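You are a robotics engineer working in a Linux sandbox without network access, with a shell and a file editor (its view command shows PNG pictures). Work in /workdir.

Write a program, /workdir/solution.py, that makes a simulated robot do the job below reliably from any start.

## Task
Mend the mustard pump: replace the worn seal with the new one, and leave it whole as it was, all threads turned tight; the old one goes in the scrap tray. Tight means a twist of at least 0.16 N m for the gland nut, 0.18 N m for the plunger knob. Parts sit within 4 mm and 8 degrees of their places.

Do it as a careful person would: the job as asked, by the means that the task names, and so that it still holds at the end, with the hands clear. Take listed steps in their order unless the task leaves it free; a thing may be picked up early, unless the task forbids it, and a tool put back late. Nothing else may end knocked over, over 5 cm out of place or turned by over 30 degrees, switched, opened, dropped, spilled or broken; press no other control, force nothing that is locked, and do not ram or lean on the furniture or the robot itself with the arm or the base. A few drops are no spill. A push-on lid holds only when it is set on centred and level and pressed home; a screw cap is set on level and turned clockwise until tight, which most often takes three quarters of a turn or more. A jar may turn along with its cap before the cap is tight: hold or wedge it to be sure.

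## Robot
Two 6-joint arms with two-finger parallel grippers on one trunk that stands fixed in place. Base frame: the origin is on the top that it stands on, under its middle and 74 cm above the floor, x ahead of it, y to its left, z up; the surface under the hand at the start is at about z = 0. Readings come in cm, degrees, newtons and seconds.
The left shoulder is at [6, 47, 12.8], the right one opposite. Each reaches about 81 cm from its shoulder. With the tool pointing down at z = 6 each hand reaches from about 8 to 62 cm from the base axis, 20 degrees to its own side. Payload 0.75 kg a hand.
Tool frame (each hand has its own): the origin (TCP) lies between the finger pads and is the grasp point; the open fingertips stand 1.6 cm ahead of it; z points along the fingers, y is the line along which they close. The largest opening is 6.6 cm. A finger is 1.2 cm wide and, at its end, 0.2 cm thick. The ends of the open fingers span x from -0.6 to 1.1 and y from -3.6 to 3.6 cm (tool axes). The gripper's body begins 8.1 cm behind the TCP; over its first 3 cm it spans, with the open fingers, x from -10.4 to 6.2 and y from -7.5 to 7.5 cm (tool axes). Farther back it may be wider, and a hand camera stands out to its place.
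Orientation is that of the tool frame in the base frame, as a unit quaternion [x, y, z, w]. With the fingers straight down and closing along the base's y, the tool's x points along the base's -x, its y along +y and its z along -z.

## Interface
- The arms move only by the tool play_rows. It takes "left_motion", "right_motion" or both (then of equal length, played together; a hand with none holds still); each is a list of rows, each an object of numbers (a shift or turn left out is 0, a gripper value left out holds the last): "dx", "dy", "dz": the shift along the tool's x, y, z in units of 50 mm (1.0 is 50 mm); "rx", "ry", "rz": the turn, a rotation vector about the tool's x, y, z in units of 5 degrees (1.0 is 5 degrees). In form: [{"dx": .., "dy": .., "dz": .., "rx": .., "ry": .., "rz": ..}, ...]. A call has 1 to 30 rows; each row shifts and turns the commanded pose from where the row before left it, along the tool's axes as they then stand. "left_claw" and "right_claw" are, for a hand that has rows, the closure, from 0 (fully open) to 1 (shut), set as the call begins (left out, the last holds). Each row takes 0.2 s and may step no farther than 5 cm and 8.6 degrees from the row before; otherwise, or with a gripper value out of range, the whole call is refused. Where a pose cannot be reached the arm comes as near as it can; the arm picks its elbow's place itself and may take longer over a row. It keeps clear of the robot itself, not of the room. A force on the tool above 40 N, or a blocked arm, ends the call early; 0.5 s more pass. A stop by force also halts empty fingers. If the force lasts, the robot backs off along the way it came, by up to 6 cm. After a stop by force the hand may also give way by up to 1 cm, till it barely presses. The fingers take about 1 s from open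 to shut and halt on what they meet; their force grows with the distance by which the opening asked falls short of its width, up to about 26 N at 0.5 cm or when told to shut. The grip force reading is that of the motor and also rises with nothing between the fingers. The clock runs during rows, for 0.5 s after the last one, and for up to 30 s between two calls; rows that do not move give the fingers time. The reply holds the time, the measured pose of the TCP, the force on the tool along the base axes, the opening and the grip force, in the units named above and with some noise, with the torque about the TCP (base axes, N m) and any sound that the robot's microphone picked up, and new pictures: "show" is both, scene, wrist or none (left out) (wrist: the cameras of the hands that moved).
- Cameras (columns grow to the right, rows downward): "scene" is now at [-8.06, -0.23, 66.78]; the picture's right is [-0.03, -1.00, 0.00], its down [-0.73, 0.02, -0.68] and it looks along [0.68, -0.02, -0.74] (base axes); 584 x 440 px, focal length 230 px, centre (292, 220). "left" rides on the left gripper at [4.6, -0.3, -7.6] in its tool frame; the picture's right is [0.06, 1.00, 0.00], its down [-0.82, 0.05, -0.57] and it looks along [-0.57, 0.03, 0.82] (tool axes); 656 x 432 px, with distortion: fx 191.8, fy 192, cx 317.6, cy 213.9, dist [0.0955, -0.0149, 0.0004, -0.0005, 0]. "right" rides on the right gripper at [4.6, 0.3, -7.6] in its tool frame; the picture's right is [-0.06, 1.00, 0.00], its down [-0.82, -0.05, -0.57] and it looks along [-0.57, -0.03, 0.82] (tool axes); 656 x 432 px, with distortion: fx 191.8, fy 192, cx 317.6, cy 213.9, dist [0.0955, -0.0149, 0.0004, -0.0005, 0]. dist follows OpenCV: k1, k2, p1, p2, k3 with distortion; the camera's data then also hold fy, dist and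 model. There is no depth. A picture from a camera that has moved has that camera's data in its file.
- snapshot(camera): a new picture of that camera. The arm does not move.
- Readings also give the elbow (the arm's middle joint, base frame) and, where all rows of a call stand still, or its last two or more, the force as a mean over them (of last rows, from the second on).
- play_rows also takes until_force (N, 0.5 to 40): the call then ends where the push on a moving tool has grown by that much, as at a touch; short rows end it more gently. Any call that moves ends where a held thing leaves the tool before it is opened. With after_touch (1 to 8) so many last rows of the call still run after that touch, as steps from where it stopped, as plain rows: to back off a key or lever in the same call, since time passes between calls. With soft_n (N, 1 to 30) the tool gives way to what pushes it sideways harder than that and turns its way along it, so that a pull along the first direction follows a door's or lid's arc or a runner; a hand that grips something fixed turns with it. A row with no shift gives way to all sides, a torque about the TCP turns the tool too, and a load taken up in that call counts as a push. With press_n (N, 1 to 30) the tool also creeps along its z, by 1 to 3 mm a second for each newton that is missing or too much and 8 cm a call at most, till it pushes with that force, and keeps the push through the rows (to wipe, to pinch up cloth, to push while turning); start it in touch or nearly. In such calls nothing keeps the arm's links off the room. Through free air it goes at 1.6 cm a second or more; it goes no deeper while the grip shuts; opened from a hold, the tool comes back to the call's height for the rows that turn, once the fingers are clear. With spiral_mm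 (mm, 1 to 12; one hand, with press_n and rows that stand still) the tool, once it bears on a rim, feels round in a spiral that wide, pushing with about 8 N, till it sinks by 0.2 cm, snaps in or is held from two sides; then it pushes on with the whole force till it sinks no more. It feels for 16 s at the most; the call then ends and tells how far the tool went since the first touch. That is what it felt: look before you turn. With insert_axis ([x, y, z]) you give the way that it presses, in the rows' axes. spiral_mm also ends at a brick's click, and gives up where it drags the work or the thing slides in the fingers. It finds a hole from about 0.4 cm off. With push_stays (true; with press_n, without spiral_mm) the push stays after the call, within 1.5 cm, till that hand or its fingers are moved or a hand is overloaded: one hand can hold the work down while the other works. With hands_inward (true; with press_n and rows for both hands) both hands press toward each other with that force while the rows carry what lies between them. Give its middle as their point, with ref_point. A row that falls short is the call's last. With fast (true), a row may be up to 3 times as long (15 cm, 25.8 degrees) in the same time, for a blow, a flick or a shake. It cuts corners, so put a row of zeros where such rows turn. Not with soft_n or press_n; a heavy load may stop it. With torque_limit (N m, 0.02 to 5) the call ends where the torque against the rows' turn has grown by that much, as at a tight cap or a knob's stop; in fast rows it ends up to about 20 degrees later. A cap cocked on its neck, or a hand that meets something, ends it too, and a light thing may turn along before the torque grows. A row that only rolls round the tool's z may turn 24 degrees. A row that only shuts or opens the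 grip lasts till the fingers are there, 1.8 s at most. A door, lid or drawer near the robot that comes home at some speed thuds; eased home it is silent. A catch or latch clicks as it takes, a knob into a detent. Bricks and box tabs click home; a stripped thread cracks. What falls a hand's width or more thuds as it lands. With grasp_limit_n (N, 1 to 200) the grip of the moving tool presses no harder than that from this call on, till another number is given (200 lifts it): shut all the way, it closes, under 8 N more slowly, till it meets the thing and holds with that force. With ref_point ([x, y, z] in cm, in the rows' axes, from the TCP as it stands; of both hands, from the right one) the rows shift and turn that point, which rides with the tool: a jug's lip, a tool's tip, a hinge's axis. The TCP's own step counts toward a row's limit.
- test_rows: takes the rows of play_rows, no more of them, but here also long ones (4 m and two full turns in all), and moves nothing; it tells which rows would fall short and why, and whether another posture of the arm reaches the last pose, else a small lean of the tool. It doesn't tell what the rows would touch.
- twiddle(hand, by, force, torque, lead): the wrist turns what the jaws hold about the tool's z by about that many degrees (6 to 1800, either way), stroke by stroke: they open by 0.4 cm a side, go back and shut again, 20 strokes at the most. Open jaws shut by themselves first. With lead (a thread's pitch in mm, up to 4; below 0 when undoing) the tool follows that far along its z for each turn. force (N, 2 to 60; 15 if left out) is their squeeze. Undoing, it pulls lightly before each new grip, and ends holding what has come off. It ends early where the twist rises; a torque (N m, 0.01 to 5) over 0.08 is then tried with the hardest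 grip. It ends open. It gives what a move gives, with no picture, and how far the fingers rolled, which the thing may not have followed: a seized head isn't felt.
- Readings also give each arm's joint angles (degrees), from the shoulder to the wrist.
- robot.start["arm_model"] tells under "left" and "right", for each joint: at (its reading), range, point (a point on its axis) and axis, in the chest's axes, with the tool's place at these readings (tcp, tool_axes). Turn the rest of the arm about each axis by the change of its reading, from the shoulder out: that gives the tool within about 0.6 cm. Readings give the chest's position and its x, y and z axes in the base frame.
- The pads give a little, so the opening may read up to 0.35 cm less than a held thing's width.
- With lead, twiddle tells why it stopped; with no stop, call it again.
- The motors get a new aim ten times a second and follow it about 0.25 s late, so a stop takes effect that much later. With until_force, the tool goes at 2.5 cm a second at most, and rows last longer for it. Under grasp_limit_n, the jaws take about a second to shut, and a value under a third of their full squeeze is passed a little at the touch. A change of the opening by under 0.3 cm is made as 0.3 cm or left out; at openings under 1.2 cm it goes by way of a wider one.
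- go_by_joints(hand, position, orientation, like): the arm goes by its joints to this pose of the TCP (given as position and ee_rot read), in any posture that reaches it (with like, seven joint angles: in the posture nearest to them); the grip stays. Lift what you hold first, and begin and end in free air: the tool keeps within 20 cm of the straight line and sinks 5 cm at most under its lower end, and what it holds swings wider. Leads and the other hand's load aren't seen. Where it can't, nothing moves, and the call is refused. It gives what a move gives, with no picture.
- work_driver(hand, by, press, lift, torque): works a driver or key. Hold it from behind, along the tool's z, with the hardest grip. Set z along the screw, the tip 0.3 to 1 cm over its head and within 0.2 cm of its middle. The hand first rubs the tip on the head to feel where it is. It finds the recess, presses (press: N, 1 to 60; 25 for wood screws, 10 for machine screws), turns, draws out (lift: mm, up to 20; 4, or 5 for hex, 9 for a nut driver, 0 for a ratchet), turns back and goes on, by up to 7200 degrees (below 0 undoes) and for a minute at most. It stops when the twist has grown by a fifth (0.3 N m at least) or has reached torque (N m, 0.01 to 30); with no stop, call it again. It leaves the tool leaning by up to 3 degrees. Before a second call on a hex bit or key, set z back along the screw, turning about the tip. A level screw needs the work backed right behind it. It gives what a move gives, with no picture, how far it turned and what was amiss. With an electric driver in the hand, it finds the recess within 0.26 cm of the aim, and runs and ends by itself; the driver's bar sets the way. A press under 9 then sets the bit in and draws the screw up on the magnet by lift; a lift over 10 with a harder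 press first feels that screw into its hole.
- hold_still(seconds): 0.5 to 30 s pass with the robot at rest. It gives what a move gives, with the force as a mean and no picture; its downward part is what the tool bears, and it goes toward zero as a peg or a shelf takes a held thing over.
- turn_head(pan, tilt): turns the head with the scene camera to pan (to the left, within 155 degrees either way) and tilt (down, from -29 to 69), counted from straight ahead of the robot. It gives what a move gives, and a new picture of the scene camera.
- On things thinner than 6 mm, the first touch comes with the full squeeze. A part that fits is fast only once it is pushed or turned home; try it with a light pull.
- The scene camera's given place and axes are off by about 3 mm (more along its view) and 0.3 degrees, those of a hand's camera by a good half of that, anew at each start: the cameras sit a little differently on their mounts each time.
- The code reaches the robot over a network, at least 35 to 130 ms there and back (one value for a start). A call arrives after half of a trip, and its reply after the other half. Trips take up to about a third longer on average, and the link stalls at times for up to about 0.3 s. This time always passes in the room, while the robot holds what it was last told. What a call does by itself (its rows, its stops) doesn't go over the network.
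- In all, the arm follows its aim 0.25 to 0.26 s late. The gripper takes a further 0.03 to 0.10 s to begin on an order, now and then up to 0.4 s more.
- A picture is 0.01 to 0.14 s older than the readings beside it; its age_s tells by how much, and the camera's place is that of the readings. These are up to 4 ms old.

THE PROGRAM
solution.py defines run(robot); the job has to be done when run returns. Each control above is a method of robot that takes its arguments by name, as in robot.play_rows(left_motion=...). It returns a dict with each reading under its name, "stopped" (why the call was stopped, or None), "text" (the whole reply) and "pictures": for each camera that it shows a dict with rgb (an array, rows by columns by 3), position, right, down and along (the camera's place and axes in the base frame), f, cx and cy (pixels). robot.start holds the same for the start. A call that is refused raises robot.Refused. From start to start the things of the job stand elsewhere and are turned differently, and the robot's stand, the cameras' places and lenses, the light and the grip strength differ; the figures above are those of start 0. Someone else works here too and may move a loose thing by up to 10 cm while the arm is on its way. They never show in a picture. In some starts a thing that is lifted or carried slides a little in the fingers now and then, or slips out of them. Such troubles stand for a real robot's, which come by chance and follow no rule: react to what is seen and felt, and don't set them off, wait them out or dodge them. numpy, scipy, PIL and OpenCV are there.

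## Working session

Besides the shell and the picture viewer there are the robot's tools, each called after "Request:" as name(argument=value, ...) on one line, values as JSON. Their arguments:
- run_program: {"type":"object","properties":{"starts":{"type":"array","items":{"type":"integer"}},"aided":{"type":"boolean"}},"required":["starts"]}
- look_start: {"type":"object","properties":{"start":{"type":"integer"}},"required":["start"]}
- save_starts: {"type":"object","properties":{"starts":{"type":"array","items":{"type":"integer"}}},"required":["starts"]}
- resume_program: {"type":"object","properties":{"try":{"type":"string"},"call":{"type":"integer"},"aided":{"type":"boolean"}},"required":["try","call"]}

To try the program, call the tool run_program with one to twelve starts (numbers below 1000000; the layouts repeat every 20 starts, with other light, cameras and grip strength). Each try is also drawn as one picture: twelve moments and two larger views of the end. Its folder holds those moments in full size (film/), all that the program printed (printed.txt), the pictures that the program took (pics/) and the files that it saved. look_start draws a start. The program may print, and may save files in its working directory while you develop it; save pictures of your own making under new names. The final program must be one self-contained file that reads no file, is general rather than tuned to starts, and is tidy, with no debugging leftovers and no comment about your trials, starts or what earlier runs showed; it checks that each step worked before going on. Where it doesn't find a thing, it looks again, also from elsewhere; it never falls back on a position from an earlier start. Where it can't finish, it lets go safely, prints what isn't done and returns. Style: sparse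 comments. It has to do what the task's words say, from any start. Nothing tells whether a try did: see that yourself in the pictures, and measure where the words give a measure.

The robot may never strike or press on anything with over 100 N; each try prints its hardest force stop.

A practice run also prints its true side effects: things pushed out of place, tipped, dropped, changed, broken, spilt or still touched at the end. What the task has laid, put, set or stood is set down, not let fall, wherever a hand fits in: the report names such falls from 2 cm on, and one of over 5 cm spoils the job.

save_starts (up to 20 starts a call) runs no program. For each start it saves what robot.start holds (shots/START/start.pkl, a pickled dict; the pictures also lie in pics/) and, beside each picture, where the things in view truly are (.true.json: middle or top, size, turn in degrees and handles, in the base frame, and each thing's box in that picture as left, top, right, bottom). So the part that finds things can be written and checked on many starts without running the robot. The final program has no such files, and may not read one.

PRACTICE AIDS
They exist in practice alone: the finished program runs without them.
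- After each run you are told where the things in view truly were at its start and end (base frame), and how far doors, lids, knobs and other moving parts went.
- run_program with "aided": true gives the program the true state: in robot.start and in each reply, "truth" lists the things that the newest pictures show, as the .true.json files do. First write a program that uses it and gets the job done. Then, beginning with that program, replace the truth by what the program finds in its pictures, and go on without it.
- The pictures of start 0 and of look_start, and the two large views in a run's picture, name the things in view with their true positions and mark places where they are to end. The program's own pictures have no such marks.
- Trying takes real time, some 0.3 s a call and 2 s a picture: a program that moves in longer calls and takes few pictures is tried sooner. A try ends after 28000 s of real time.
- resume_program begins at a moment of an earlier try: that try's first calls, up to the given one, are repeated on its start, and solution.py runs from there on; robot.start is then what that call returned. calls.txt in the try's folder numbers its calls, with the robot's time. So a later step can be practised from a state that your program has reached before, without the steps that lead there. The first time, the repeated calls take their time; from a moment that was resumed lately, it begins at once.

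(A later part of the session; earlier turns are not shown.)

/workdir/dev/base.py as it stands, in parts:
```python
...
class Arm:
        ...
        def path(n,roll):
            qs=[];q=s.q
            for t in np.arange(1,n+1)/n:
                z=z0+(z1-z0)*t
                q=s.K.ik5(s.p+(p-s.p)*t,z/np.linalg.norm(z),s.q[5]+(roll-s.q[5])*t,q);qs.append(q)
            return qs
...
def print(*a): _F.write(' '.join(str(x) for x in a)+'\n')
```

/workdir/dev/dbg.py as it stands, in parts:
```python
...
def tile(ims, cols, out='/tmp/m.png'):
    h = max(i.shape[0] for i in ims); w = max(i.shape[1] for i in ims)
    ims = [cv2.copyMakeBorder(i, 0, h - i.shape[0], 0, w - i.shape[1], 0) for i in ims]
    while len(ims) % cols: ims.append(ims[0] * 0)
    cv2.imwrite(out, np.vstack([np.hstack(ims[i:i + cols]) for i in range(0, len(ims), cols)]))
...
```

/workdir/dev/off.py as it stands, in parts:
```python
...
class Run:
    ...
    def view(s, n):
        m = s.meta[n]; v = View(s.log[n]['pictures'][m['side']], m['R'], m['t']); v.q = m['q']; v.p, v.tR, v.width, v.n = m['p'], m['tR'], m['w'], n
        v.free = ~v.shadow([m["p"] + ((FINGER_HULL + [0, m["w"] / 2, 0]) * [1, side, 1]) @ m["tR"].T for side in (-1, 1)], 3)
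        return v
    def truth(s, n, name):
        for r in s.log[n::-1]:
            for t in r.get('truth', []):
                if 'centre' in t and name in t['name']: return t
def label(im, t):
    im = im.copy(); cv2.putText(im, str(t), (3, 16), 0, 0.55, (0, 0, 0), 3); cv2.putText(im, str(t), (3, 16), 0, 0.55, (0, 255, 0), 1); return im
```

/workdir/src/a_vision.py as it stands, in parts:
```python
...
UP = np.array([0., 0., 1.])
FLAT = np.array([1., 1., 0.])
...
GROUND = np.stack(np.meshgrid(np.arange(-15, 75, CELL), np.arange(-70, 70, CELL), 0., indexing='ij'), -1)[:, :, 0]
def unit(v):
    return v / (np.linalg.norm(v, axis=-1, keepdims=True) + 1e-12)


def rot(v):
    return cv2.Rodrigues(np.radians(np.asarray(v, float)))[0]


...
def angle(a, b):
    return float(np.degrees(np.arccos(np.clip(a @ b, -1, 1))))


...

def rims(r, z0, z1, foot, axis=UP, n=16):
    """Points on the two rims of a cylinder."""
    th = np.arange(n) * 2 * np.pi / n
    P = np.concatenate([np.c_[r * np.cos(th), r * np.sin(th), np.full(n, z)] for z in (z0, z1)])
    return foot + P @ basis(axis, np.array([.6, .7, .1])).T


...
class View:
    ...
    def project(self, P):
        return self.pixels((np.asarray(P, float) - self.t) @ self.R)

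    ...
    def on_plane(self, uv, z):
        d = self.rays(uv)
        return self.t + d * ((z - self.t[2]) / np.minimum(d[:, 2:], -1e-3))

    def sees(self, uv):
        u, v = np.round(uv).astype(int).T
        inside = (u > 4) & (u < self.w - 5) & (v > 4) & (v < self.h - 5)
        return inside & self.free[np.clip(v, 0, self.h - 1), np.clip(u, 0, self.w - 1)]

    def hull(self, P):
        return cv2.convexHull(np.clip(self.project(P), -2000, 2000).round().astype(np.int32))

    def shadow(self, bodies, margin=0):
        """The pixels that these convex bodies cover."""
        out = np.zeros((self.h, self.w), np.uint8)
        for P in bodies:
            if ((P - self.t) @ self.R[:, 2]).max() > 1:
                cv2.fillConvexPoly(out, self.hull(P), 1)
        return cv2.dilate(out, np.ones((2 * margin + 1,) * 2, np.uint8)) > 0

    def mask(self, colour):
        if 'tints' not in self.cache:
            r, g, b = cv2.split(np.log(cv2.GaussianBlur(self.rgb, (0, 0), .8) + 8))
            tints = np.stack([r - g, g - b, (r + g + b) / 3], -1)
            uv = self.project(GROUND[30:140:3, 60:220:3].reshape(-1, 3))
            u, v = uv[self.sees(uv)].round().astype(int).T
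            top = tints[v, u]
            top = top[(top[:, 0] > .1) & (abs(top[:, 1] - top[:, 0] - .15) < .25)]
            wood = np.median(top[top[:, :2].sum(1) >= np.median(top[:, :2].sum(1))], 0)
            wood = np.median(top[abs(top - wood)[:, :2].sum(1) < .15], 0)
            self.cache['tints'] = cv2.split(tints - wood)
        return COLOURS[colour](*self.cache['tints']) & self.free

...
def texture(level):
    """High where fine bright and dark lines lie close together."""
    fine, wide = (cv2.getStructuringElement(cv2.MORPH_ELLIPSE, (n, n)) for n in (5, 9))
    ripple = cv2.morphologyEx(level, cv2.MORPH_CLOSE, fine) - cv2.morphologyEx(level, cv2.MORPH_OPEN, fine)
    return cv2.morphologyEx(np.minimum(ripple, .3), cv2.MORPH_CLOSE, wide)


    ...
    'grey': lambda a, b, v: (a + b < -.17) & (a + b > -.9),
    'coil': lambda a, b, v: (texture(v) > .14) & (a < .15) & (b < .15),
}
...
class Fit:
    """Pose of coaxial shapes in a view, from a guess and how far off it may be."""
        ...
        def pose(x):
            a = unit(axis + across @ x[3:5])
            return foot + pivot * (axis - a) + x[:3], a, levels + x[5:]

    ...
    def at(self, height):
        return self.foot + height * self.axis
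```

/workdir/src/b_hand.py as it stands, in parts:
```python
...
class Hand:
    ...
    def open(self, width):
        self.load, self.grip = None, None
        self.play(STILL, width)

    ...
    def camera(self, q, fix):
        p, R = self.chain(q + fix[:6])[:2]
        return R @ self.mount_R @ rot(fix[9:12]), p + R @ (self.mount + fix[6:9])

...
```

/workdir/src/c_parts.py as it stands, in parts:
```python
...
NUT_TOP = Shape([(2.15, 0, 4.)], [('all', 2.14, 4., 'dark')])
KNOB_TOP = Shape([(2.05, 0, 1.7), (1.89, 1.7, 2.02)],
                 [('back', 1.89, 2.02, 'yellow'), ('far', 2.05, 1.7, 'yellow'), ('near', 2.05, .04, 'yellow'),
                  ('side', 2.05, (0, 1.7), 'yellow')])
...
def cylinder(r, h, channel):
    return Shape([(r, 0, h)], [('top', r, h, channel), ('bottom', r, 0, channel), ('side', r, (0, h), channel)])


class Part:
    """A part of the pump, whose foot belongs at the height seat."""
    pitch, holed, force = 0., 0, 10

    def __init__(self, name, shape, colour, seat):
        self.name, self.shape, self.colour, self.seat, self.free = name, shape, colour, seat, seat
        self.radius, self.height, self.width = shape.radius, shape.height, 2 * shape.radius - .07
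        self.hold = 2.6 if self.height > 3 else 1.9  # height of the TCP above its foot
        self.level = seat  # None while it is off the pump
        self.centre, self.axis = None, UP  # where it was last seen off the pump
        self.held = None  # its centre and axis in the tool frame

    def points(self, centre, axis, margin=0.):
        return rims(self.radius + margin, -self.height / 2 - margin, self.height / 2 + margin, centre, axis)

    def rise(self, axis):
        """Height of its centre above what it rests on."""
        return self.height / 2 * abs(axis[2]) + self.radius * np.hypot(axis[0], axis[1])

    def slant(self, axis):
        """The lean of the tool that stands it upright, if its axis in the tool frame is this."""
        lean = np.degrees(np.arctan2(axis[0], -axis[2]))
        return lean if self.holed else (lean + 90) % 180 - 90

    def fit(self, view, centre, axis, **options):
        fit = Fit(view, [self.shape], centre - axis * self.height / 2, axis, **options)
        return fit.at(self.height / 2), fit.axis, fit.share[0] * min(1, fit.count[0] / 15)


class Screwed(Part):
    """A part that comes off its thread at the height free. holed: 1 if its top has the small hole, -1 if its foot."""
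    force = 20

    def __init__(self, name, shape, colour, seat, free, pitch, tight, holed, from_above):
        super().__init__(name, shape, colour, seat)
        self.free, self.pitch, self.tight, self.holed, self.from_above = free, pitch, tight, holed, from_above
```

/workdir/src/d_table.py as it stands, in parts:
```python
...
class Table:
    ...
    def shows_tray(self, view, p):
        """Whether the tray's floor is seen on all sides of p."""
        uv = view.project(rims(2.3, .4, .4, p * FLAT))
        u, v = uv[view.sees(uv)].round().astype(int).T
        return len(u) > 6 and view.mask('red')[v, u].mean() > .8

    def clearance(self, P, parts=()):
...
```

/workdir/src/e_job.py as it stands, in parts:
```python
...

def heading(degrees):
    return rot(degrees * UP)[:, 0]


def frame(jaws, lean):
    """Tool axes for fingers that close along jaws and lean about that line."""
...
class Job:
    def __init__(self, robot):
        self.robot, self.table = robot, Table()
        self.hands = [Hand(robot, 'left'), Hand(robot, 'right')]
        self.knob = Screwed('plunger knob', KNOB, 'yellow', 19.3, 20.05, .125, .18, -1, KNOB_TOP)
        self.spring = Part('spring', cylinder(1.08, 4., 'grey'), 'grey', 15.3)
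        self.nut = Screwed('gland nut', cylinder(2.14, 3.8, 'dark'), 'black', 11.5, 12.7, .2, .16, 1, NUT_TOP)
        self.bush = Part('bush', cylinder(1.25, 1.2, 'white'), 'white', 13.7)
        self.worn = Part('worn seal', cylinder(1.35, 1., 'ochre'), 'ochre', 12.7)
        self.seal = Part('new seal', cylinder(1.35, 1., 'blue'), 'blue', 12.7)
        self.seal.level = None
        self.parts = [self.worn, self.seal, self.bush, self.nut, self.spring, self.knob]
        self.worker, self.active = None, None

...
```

View /tmp/m.png

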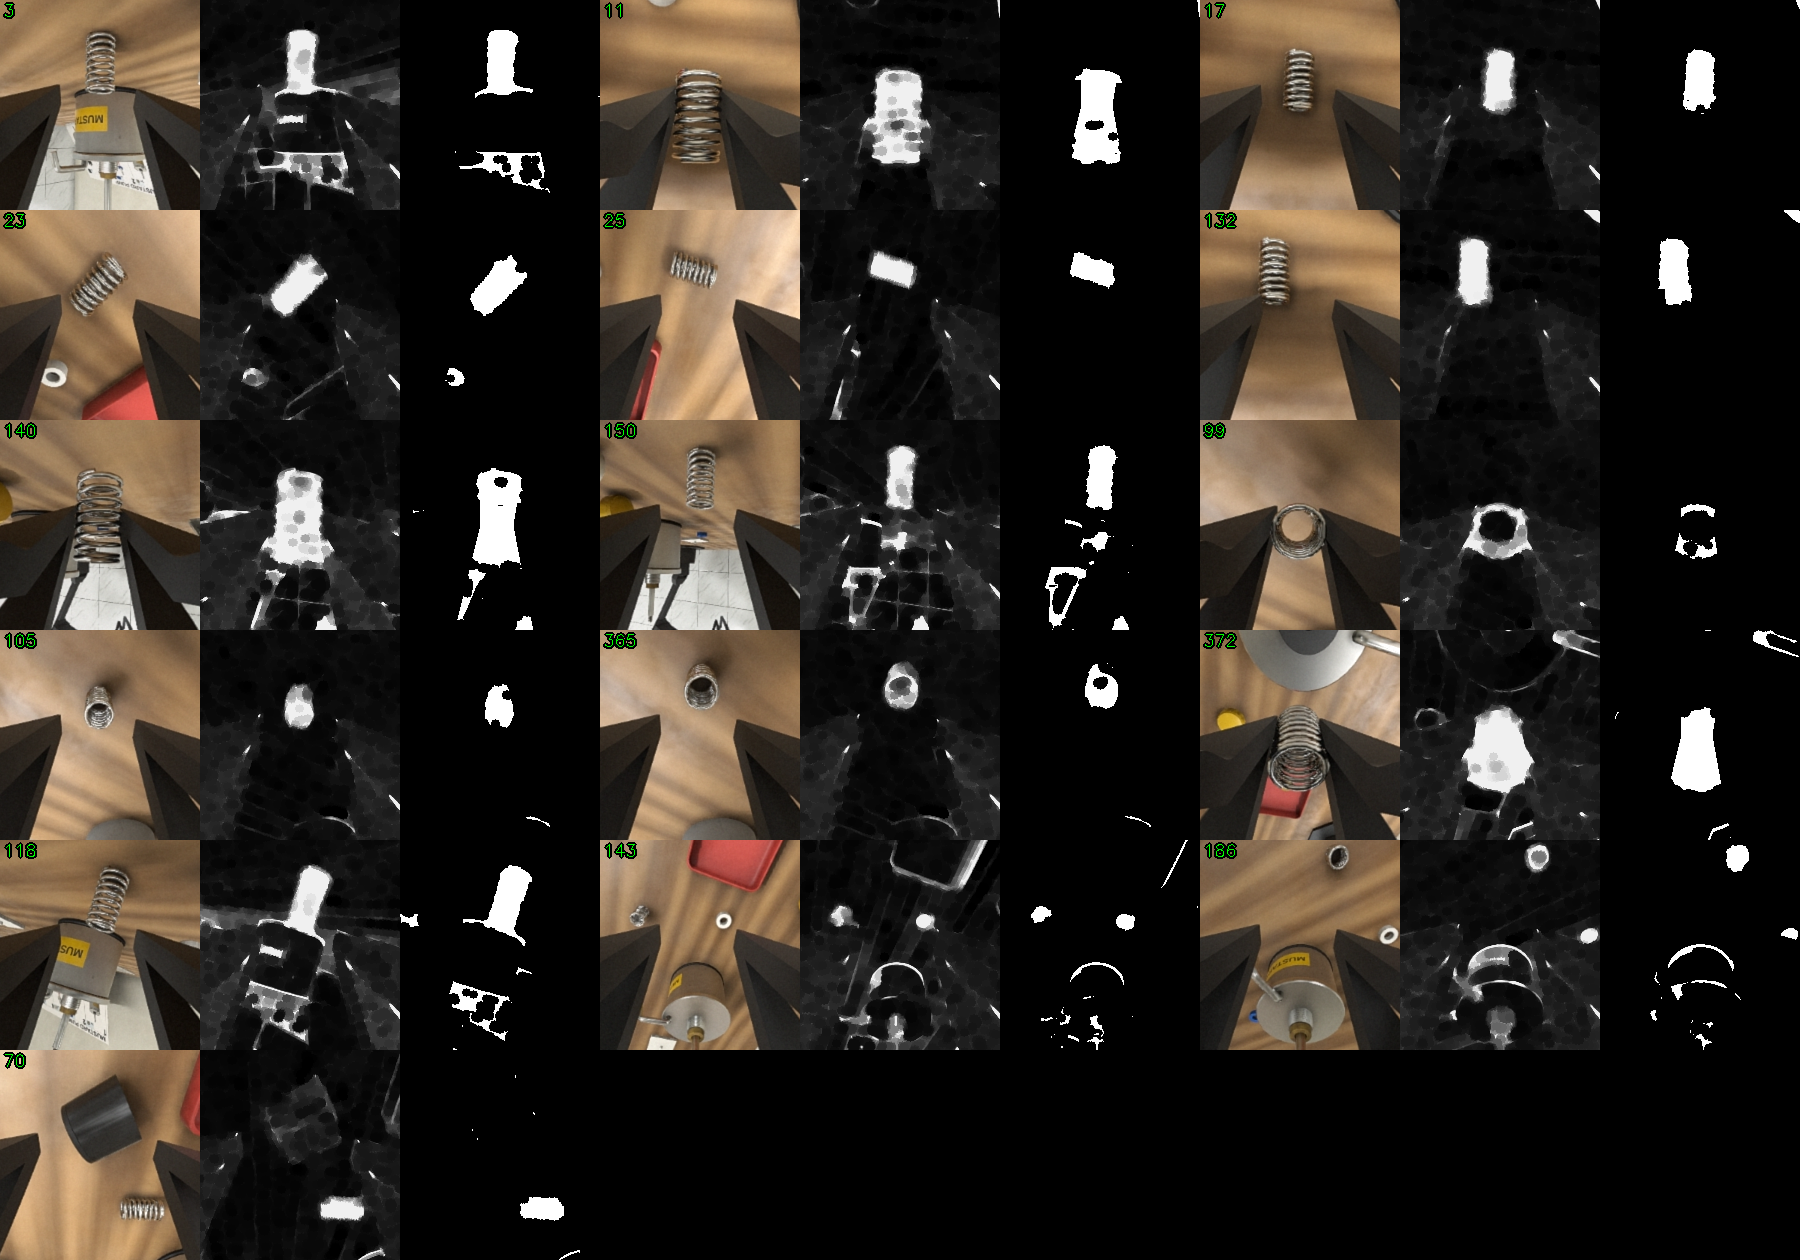

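View /tmp/m2.png

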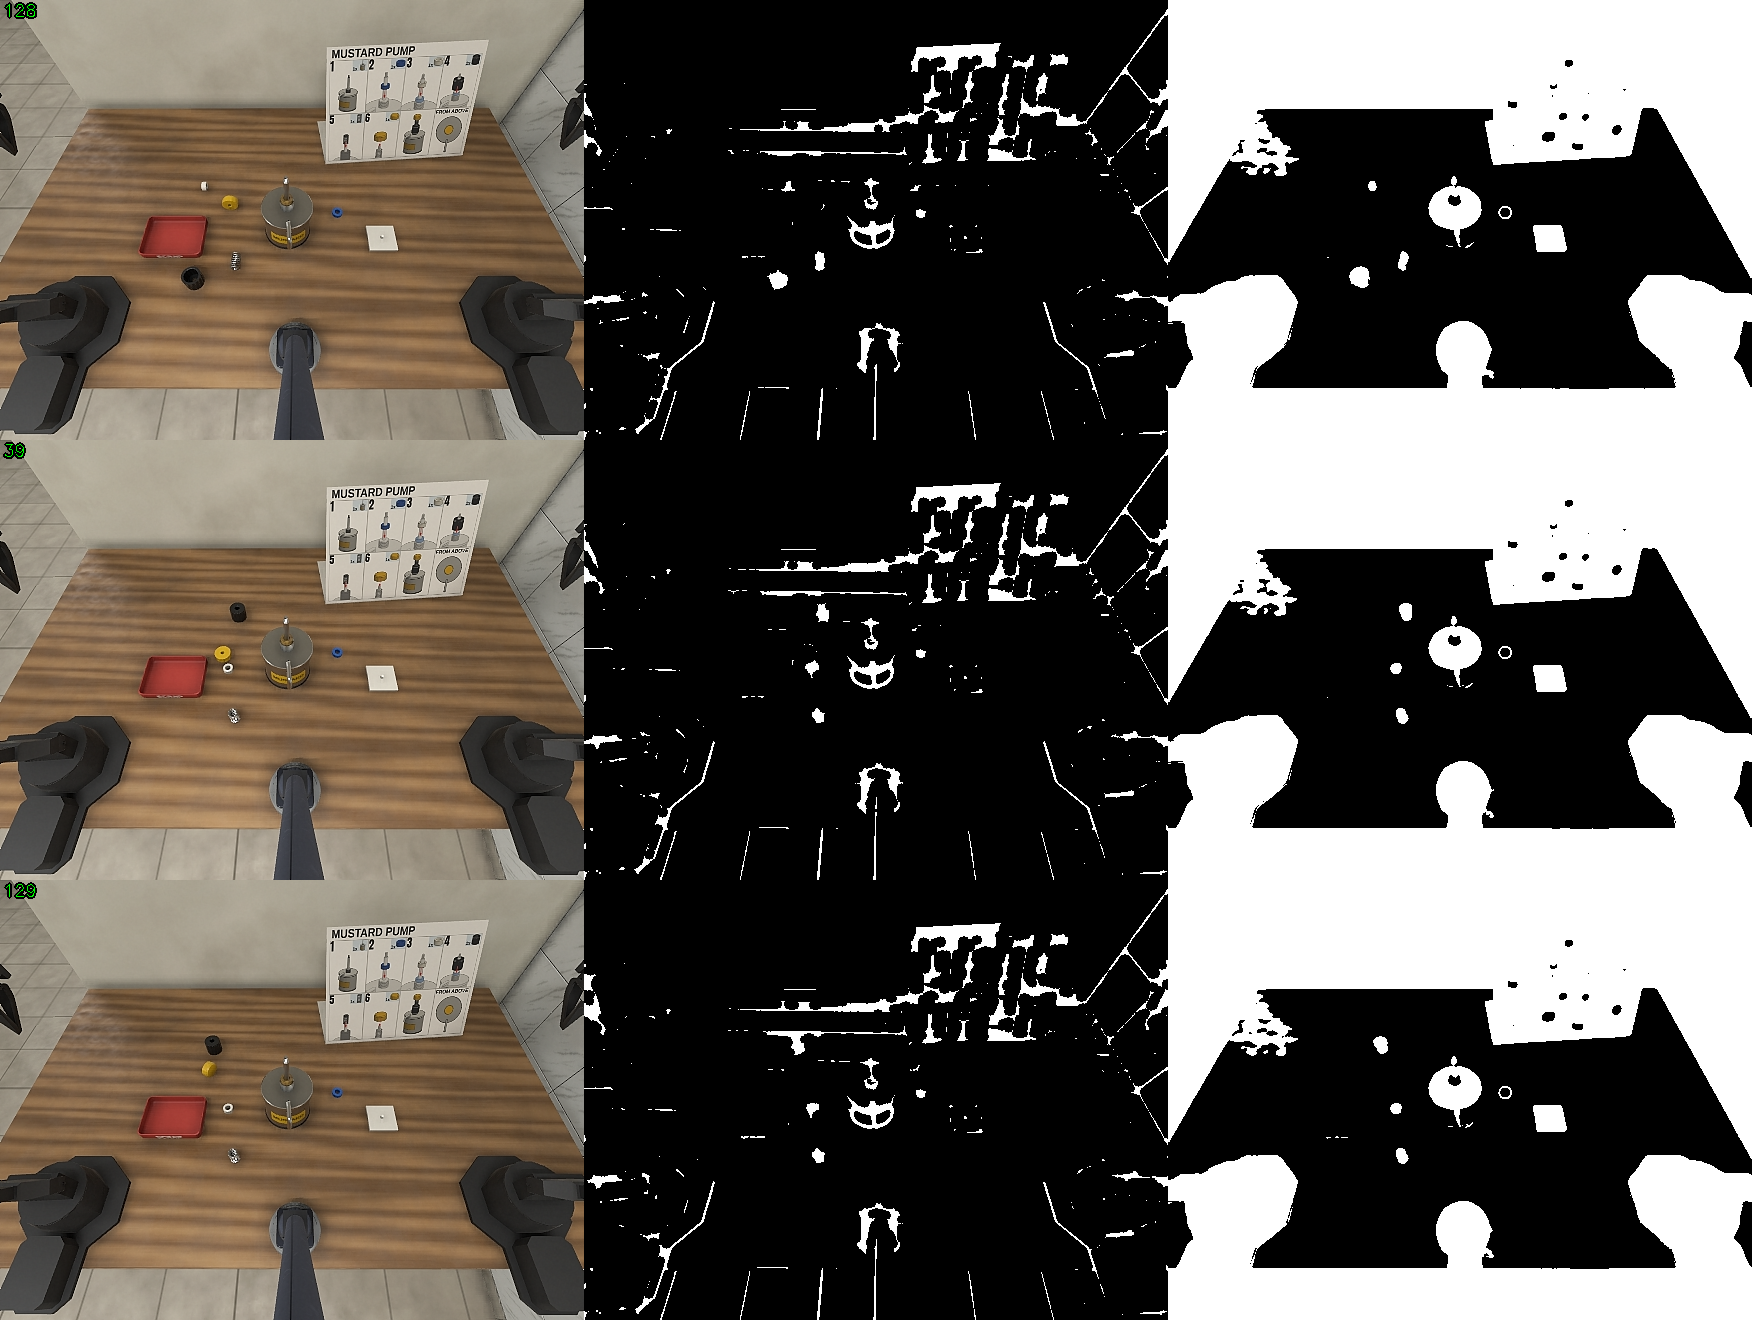

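```bash
cd /workdir && python - <<'E'
p='src/a_vision.py'; s=open(p).read()
s=s.replace("(texture(v) > .14) & (a < .15) & (b < .15),","(texture(v) > .14) & (cv2.erode(a + b, np.ones((3, 3))) < -.17) & (a + b > -.9),")
s=s.replace('''def rims(r, z0''','''def heading(degrees):
    return rot(degrees * UP)[:, 0]


def rims(r, z0''')
s=s.replace('''    def hull(self, P):''','''    def values(self, image, P):
        """What an image of this view holds at those of these points that are in sight."""
        uv = self.project(P)
        u, v = uv[self.sees(uv)].round().astype(int).T
        return image[v, u]

    def hull(self, P):''')
s=s.replace('''            uv = self.project(GROUND[30:140:3, 60:220:3].reshape(-1, 3))
            u, v = uv[self.sees(uv)].round().astype(int).T
            top = tints[v, u]
''','''            top = self.values(tints, GROUND[30:140:3, 60:220:3].reshape(-1, 3))
''')
open(p,'w').write(s)
p='src/e_job.py'; s=open(p).read()
s=s.replace('''def heading(degrees):
    return rot(degrees * UP)[:, 0]


''','')
s=s.replace("cylinder(1.08, 4., 'grey'), 'grey'","cylinder(1.08, 4., 'coil'), 'coil'")
s=s.replace(".125, .18, -1, KNOB_TOP",".125, .18, .42, KNOB_TOP").replace(".2, .16, 1, NUT_TOP",".2, .16, 1.6, NUT_TOP")
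open(p,'w').write(s)
p='src/d_table.py'; s=open(p).read()
s=s.replace('''        uv = view.project(rims(2.3, .4, .4, p * FLAT))
        u, v = uv[view.sees(uv)].round().astype(int).T
        return len(u) > 6 and view.mask('red')[v, u].mean() > .8
''','''        red = view.values(view.mask('red'), rims(2.3, .4, .4, p * FLAT))
        return len(red) > 6 and red.mean() > .8
''')
open(p,'w').write(s)
p='src/c_parts.py'; s=open(p).read()
i=s.index('class Part:')
s=s[:i]+'''class Part:
    """A part of the pump, whose foot belongs at the height seat."""
    pitch, force = 0., 10

    def __init__(self, name, shape, colour, seat):
        self.name, self.shape, self.colour, self.seat, self.free = name, shape, colour, seat, seat
        self.radius, self.height, self.width = shape.radius, shape.height, 2 * shape.radius - .07
        self.hold = 2.6 if self.height > 3 else 1.9  # height of the TCP above its foot
        self.level = seat  # None while it is off the pump
        self.centre, self.axis = None, UP  # where it was last seen off the pump
        self.held = None  # its centre and axis in the tool frame

    def points(self, centre, axis, margin=0.):
        return rims(self.radius + margin, -self.height / 2 - margin, self.height / 2 + margin, centre, axis)

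    def rise(self, axis):
        """Height of its centre above what it rests on."""
        return self.height / 2 * abs(axis[2]) + self.radius * np.hypot(axis[0], axis[1])

    def slant(self, axis):
        """The lean of the tool that stands it upright, if its axis in the tool frame is this."""
        return (np.degrees(np.arctan2(axis[0], -axis[2])) + 90) % 180 - 90

    def way_up(self, view, centre, axis):
        return axis if axis[2] >= 0 else -axis

    def fit(self, view, centre, axis, **options):
        """Its centre and axis from a guess at them, and how well the picture bears them out."""
        fit = Fit(view, [self.shape], centre - axis * self.height / 2, axis, **options)
        centre = fit.at(self.height / 2)
        colour = view.mask(self.colour)[view.shadow([self.points(centre, fit.axis)]) & view.free]
        return centre, fit.axis, fit.share[0] * min(1, fit.count[0] / 15) * min(1, 4 * colour.sum() / (len(colour) + 1))

    def locate(self, view, near, floor):
        """Finds how it stands or lies near a place; False if it is not there."""
        def rest(axis, search):
            centre = view.on_plane(view.project(near), floor + self.rise(axis))[0]
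            flat = abs(axis[2]) < .1
            centre, axis, score = self.fit(view, centre, axis, shift=np.array([.6, .6, .1]), tilt=6 if flat else .5, search=search)
            return score, centre, unit(axis * FLAT) if flat else UP * np.sign(axis[2])

        for search in (12, 30):
            best = rest(self.axis, search)
            if best[0] < .85:
                others = [rest(axis, search) for axis in [UP] + [heading(turn) for turn in range(0, 180, 20)]]
                best = max([best] + others, key=lambda pose: pose[0] + .03 * abs(pose[2][2]))
            if best[0] > .7:
                break
        self.score = best[0]
        if best[0] > .55:
            axis = best[2] if best[2] @ self.axis > -.5 else -best[2]
            self.centre, self.axis = best[1], self.way_up(view, best[1], axis)
        return best[0] > .55


class Screwed(Part):
    """A part that comes off its thread at the height free; bore is the radius of the hole in its foot."""
    force = 20

    def __init__(self, name, shape, colour, seat, free, pitch, tight, bore, from_above):
        super().__init__(name, shape, colour, seat)
        self.free, self.pitch, self.tight, self.bore, self.from_above = free, pitch, tight, bore, from_above

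    def slant(self, axis):
        return np.degrees(np.arctan2(axis[0], -axis[2]))

    def way_up(self, view, centre, axis):
        """Tells top from foot by the dark bore, if an end faces the camera."""
        out = axis * np.sign(axis @ (view.t - centre))
        end = centre + out * self.height / 2
        inner, outer = (view.values(view.rgb.sum(2), np.concatenate([rims(r, 0, 0, end, out) for r in radii]))
                        for radii in (self.bore * np.array([.55, .7, .85]), self.bore + np.array([.25, .35])))
        if angle(out, unit(view.t - end)) > 55 or min(len(inner), len(outer)) < 30:
            return axis
        self.ratio = np.median(inner) / np.median(outer)
        return -out if np.median(inner) < .75 * np.median(outer) else out
'''
open(p,'w').write(s)
E
cat > /tmp/l1.py <<'E'
import sys; sys.path.insert(0,'/workdir/dev')
from off import *
import time
class Rb: start=pickle.load(open('/workdir/shots/0/start.pkl','rb'))
J=Job(Rb)
P=dict(knob=J.knob,spring=J.spring,nut=J.nut,bush=J.bush,worn=J.worn,new=J.seal)
cases={'023':[(87,'knob'),(105,'spring'),(172,'nut'),(188,'bush'),(203,'worn'),(207,'new'),(222,'new'),(227,'new'),(255,'bush'),(280,'nut'),(365,'spring'),(387,'knob')],
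'026':[(4,'knob')]+[(n,'knob') for n in (18,20,22,24,26,29,41,57,59,61,63,65)]+[(n,'nut') for n in (67,81,83,85,87,89,92,105,108,114)]+[(118,'spring'),(143,'spring'),(186,'spring'),(143,'bush'),(159,'bush'),(229,'new'),(231,'new')],
'027':[(n,'spring') for n in (3,17,19,21,23,25,70,132,150)]+[(n,'bush') for n in (29,42,44,46,48,50)]+[(n,'nut') for n in (54,68,70,72,74,76,80,94,96,98,102,152)]+[(n,'knob') for n in (105,118,120,122,124,126)]}
rng=np.random.default_rng(0); ims=[]
for run,cs in cases.items():
    r=Run(run)
    for n,name in cs:
        v=r.view(n); p=P[name]; t=r.truth(n,name); c=np.array(t['centre'])-[.5,.35,0]
        p.axis=UP; p.ratio=None; p.centre=None; t0=time.time()
        ok=p.locate(v,c+np.r_[rng.normal(0,.4,2),0],.4 if name=='worn' else 0)
        dt=time.time()-t0
        print(run,n,name,ok,'%.2f'%p.score,'err',(p.centre-c) if ok else None,p.axis,'true tilt',t['tilt'],'ratio',p.ratio and '%.2f'%p.ratio,'%.1fs'%dt)
        cc=p.centre if ok else c
        im=v.rgb.astype(np.uint8)[...,::-1].copy(); S=3; im=cv2.resize(im,None,fx=S,fy=S,interpolation=cv2.INTER_CUBIC)
        Q=(v.project(rims(p.radius,-p.height/2,p.height/2,cc,p.axis,40))+.5)*S
        cv2.polylines(im,[Q[:40].round().astype(np.int32)],True,(0,0,255)); cv2.polylines(im,[Q[40:].round().astype(np.int32)],True,(0,255,0))
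        u,w=((v.project(cc)+.5)*S).astype(int); u=np.clip(u,110,im.shape[1]-110); w=np.clip(w,130,im.shape[0]-130)
        ims.append(label(im[w-130:w+130,u-110:u+110],'%s %d %.2f'%(run,n,p.score)))
    del r
tile(ims[:40],8); tile(ims[40:],8,'/tmp/m2.png')
E
python /tmp/l1.py
```

```text
023 87 knob True 0.93 err [-0.03 -0.06 -0.26] [0. 0. 1.] true tilt 0 ratio 1.00 0.2s
023 105 spring True 0.74 err [ 0.07  0.22 -0.04] [0. 0. 1.] true tilt 0 ratio None 1.0s
023 172 nut True 0.99 err [-0.01 -0.12  0.1 ] [0. 0. 1.] true tilt 0 ratio 1.02 0.1s
023 188 bush True 0.86 err [ 0.01  0.13 -0.03] [0. 0. 1.] true tilt 0 ratio None 0.1s
023 203 worn True 1.00 err [0.2  0.05 0.02] [0. 0. 1.] true tilt 0 ratio None 0.1s
023 207 new True 0.93 err [ 0.34 -0.08 -0.11] [0. 0. 1.] true tilt 0 ratio None 0.1s
023 222 new True 0.82 err [ 0.4   0.23 -0.07] [0. 0. 1.] true tilt 0 ratio None 0.9s
023 227 new True 0.93 err [-0.26  0.08  0.08] [0. 0. 1.] true tilt 0 ratio None 0.1s
023 255 bush True 0.92 err [ 0.01  0.09 -0.  ] [0. 0. 1.] true tilt 0 ratio None 0.1s
023 280 nut True 0.78 err [ 0.06 -0.18  0.15] [0. 0. 1.] true tilt 0 ratio 1.01 0.9s
023 365 spring False 0.54 err None [0. 0. 1.] true tilt 0 ratio None 1.5s
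023 387 knob True 0.73 err [-0.06 -0.14 -0.22] [0. 0. 1.] true tilt 0 ratio 0.97 0.8s
026 4 knob True 0.59 err [-0.31 -0.61 -0.23] [0. 0. 1.] true tilt 0 ratio None 1.7s
026 18 knob True 0.69 err [-0.06 -0.01  0.05] [-0. -0. -1.] true tilt 180 ratio 0.25 1.9s
026 20 knob True 0.57 err [-0.12  0.01  0.06] [-0. -0. -1.] true tilt 180 ratio 0.24 1.9s
026 22 knob True 0.61 err [ 0.02 -0.12  0.11] [-0. -0. -1.] true tilt 180 ratio 0.29 1.9s
026 24 knob True 0.67 err [ 0.11 -0.12  0.07] [-0. -0. -1.] true tilt 180 ratio 0.42 2.0s
026 26 knob True 0.71 err [ 0.13  0.14 -0.01] [-0. -0. -1.] true tilt 180 ratio 0.41 1.0s
026 29 knob True 0.81 err [ 0.36 -0.24 -0.04] [-0. -0. -1.] true tilt 180 ratio 0.32 1.0s
026 41 knob True 0.63 err [-0.23 -0.16  0.09] [-0. -0. -1.] true tilt 180 ratio 0.23 2.0s
026 57 knob True 0.94 err [0.1  0.24 0.12] [-0.53 -0.84 -0.  ] true tilt 90 ratio 0.33 0.9s
026 59 knob True 0.67 err [ 0.07  0.04 -0.05] [ 0.49  0.87 -0.  ] true tilt 90 ratio None 1.9s
026 61 knob True 0.83 err [ 0.12  0.07 -0.11] [ 0.49  0.87 -0.  ] true tilt 90 ratio None 0.9s
026 63 knob True 0.68 err [ 0.1  -0.03 -0.08] [ 0.5   0.87 -0.  ] true tilt 90 ratio None 1.8s
026 65 knob True 0.73 err [ 0.08  0.11 -0.06] [0.47 0.88 0.  ] true tilt 90 ratio None 1.0s
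026 67 nut True 0.89 err [-0.02 -0.15  0.12] [0. 0. 1.] true tilt 0 ratio 1.01 0.1s
026 81 nut True 0.93 err [-0.05 -0.36  0.06] [ 0.47  0.88 -0.  ] true tilt 90 ratio 1.04 1.0s
026 83 nut True 0.78 err [ 0.   -0.28  0.02] [0.47 0.88 0.  ] true tilt 90 ratio None 1.0s
026 85 nut True 0.71 err [ 0.02 -0.27  0.06] [0.45 0.89 0.  ] true tilt 90 ratio None 1.2s
026 87 nut True 0.75 err [ 0.04 -0.25 -0.05] [0.46 0.89 0.  ] true tilt 90 ratio None 1.0s
026 89 nut True 0.91 err [ 0.02 -0.19 -0.07] [ 0.47  0.88 -0.  ] true tilt 90 ratio None 0.8s
026 92 nut True 0.76 err [-0.05 -0.4   0.  ] [ 0.46  0.89 -0.  ] true tilt 90 ratio 0.96 1.2s
026 105 nut True 0.83 err [ 0.02 -0.19  0.09] [0. 0. 1.] true tilt 0 ratio 0.99 1.0s
026 108 nut True 0.82 err [ 0.13 -0.19  0.14] [0. 0. 1.] true tilt 0 ratio 1.04 1.0s
026 114 nut True 1.00 err [ 0.08 -0.18  0.05] [0. 0. 1.] true tilt 0 ratio 1.00 0.1s
026 118 spring True 0.69 err [ 0.56 -0.4  -0.02] [0. 0. 1.] true tilt 0 ratio None 2.1s
026 143 spring True 0.59 err [ 0.65 -0.78 -0.92] [-0.12  0.99  0.  ] true tilt 0 ratio None 1.8s
026 186 spring True 0.89 err [ 0.1   0.29 -0.02] [0. 0. 1.] true tilt 0 ratio None 0.1s
026 143 bush True 1.00 err [-0.04  0.37  0.65] [-0.2   0.98  0.  ] true tilt 0 ratio None 0.9s
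026 159 bush True 1.00 err [-0.04 -0.45  0.07] [0. 0. 1.] true tilt 0 ratio None 0.1s
026 229 new True 0.92 err [ 0.38  0.05 -0.01] [0. 0. 1.] true tilt 0 ratio None 0.1s
026 231 new True 0.88 err [ 0.43 -0.04 -0.02] [0. 0. 1.] true tilt 0 ratio None 0.1s
027 3 spring True 0.72 err [ 0.53 -0.44  0.03] [0. 0. 1.] true tilt 0 ratio None 1.3s
027 17 spring False 0.44 err None [0. 0. 1.] true tilt 90 ratio None 2.5s
027 19 spring False 0.38 err None [0. 0. 1.] true tilt 90 ratio None 2.3s
027 21 spring False 0.46 err None [0. 0. 1.] true tilt 90 ratio None 2.1s
027 23 spring False 0.44 err None [0. 0. 1.] true tilt 90 ratio None 2.1s
027 25 spring False 0.45 err None [0. 0. 1.] true tilt 90 ratio None 2.1s
027 70 spring True 0.74 err [ 0.11  0.38 -0.07] [1.   0.09 0.  ] true tilt 90 ratio None 1.0s
027 132 spring False 0.48 err None [0. 0. 1.] true tilt 90 ratio None 2.2s
027 150 spring False 0.00 err None [0. 0. 1.] true tilt 90 ratio None 2.0s
027 29 bush True 0.95 err [ 0.22 -0.02  0.03] [0. 0. 1.] true tilt 0 ratio None 0.1s
027 42 bush True 0.98 err [-0.01 -0.44 -0.07] [0.01 1.   0.  ] true tilt 90 ratio None 0.9s
027 44 bush True 1.00 err [ 0.12 -0.15 -0.07] [ 0.01  1.   -0.  ] true tilt 90 ratio None 0.9s
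027 46 bush True 1.00 err [ 0.13 -0.14 -0.05] [ 0.  1. -0.] true tilt 90 ratio None 0.9s
027 48 bush True 0.94 err [ 0.13 -0.09 -0.06] [-0.02  1.    0.  ] true tilt 90 ratio None 0.9s
027 50 bush True 0.93 err [ 0.09 -0.02 -0.06] [-0.03  1.    0.  ] true tilt 90 ratio None 0.8s
027 54 nut True 0.91 err [-0.07 -0.2   0.04] [0. 0. 1.] true tilt 0 ratio None 0.1s
027 68 nut True 0.85 err [0.31 0.2  0.1 ] [ 0.86  0.5  -0.  ] true tilt 90 ratio None 1.0s
027 70 nut True 0.80 err [ 0.16  0.23 -0.06] [0.85 0.53 0.  ] true tilt 90 ratio None 1.0s
027 72 nut True 0.96 err [ 0.18  0.26 -0.04] [ 0.86  0.51 -0.  ] true tilt 90 ratio None 1.1s
027 74 nut True 1.00 err [0.12 0.27 0.03] [ 0.86  0.51 -0.  ] true tilt 90 ratio None 1.0s
027 76 nut True 0.90 err [ 0.12  0.32 -0.12] [ 0.85  0.53 -0.  ] true tilt 90 ratio None 0.9s
027 80 nut True 0.90 err [-0.08  0.19  0.07] [-0.86 -0.5   0.  ] true tilt 90 ratio 0.47 0.9s
027 94 nut False 0.46 err None [0. 0. 1.] true tilt 180 ratio None 1.9s
027 96 nut True 0.76 err [0.17 0.23 0.1 ] [-0. -0. -1.] true tilt 180 ratio 0.14 0.9s
027 98 nut True 0.95 err [0.15 0.25 0.14] [-0. -0. -1.] true tilt 180 ratio 0.27 0.1s
027 102 nut True 0.72 err [0.15 0.29 0.07] [-0. -0. -1.] true tilt 180 ratio 0.15 0.9s
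027 152 nut True 0.95 err [0.14 0.24 0.19] [-0. -0. -1.] true tilt 180 ratio 0.06 0.1s
027 105 knob True 0.71 err [-0.49 -0.43 -0.21] [0. 0. 1.] true tilt 0 ratio None 0.9s
027 118 knob True 0.85 err [-1.68 -0.43  0.94] [ 1.  0. -0.] true tilt 0 ratio None 1.8s
027 120 knob True 0.78 err [-1.43 -0.49  1.  ] [ 1.   -0.01  0.  ] true tilt 0 ratio None 1.8s
027 122 knob True 0.77 err [-1.52 -0.5   0.89] [ 1. -0.  0.] true tilt 0 ratio None 0.9s
027 124 knob True 0.73 err [-1.42 -0.42  0.98] [ 1.   -0.03  0.  ] true tilt 0 ratio None 0.9s
027 126 knob True 0.80 err [-1.5  -0.34  0.95] [ 1.   -0.01 -0.  ] true tilt 0 ratio None 0.9s
```

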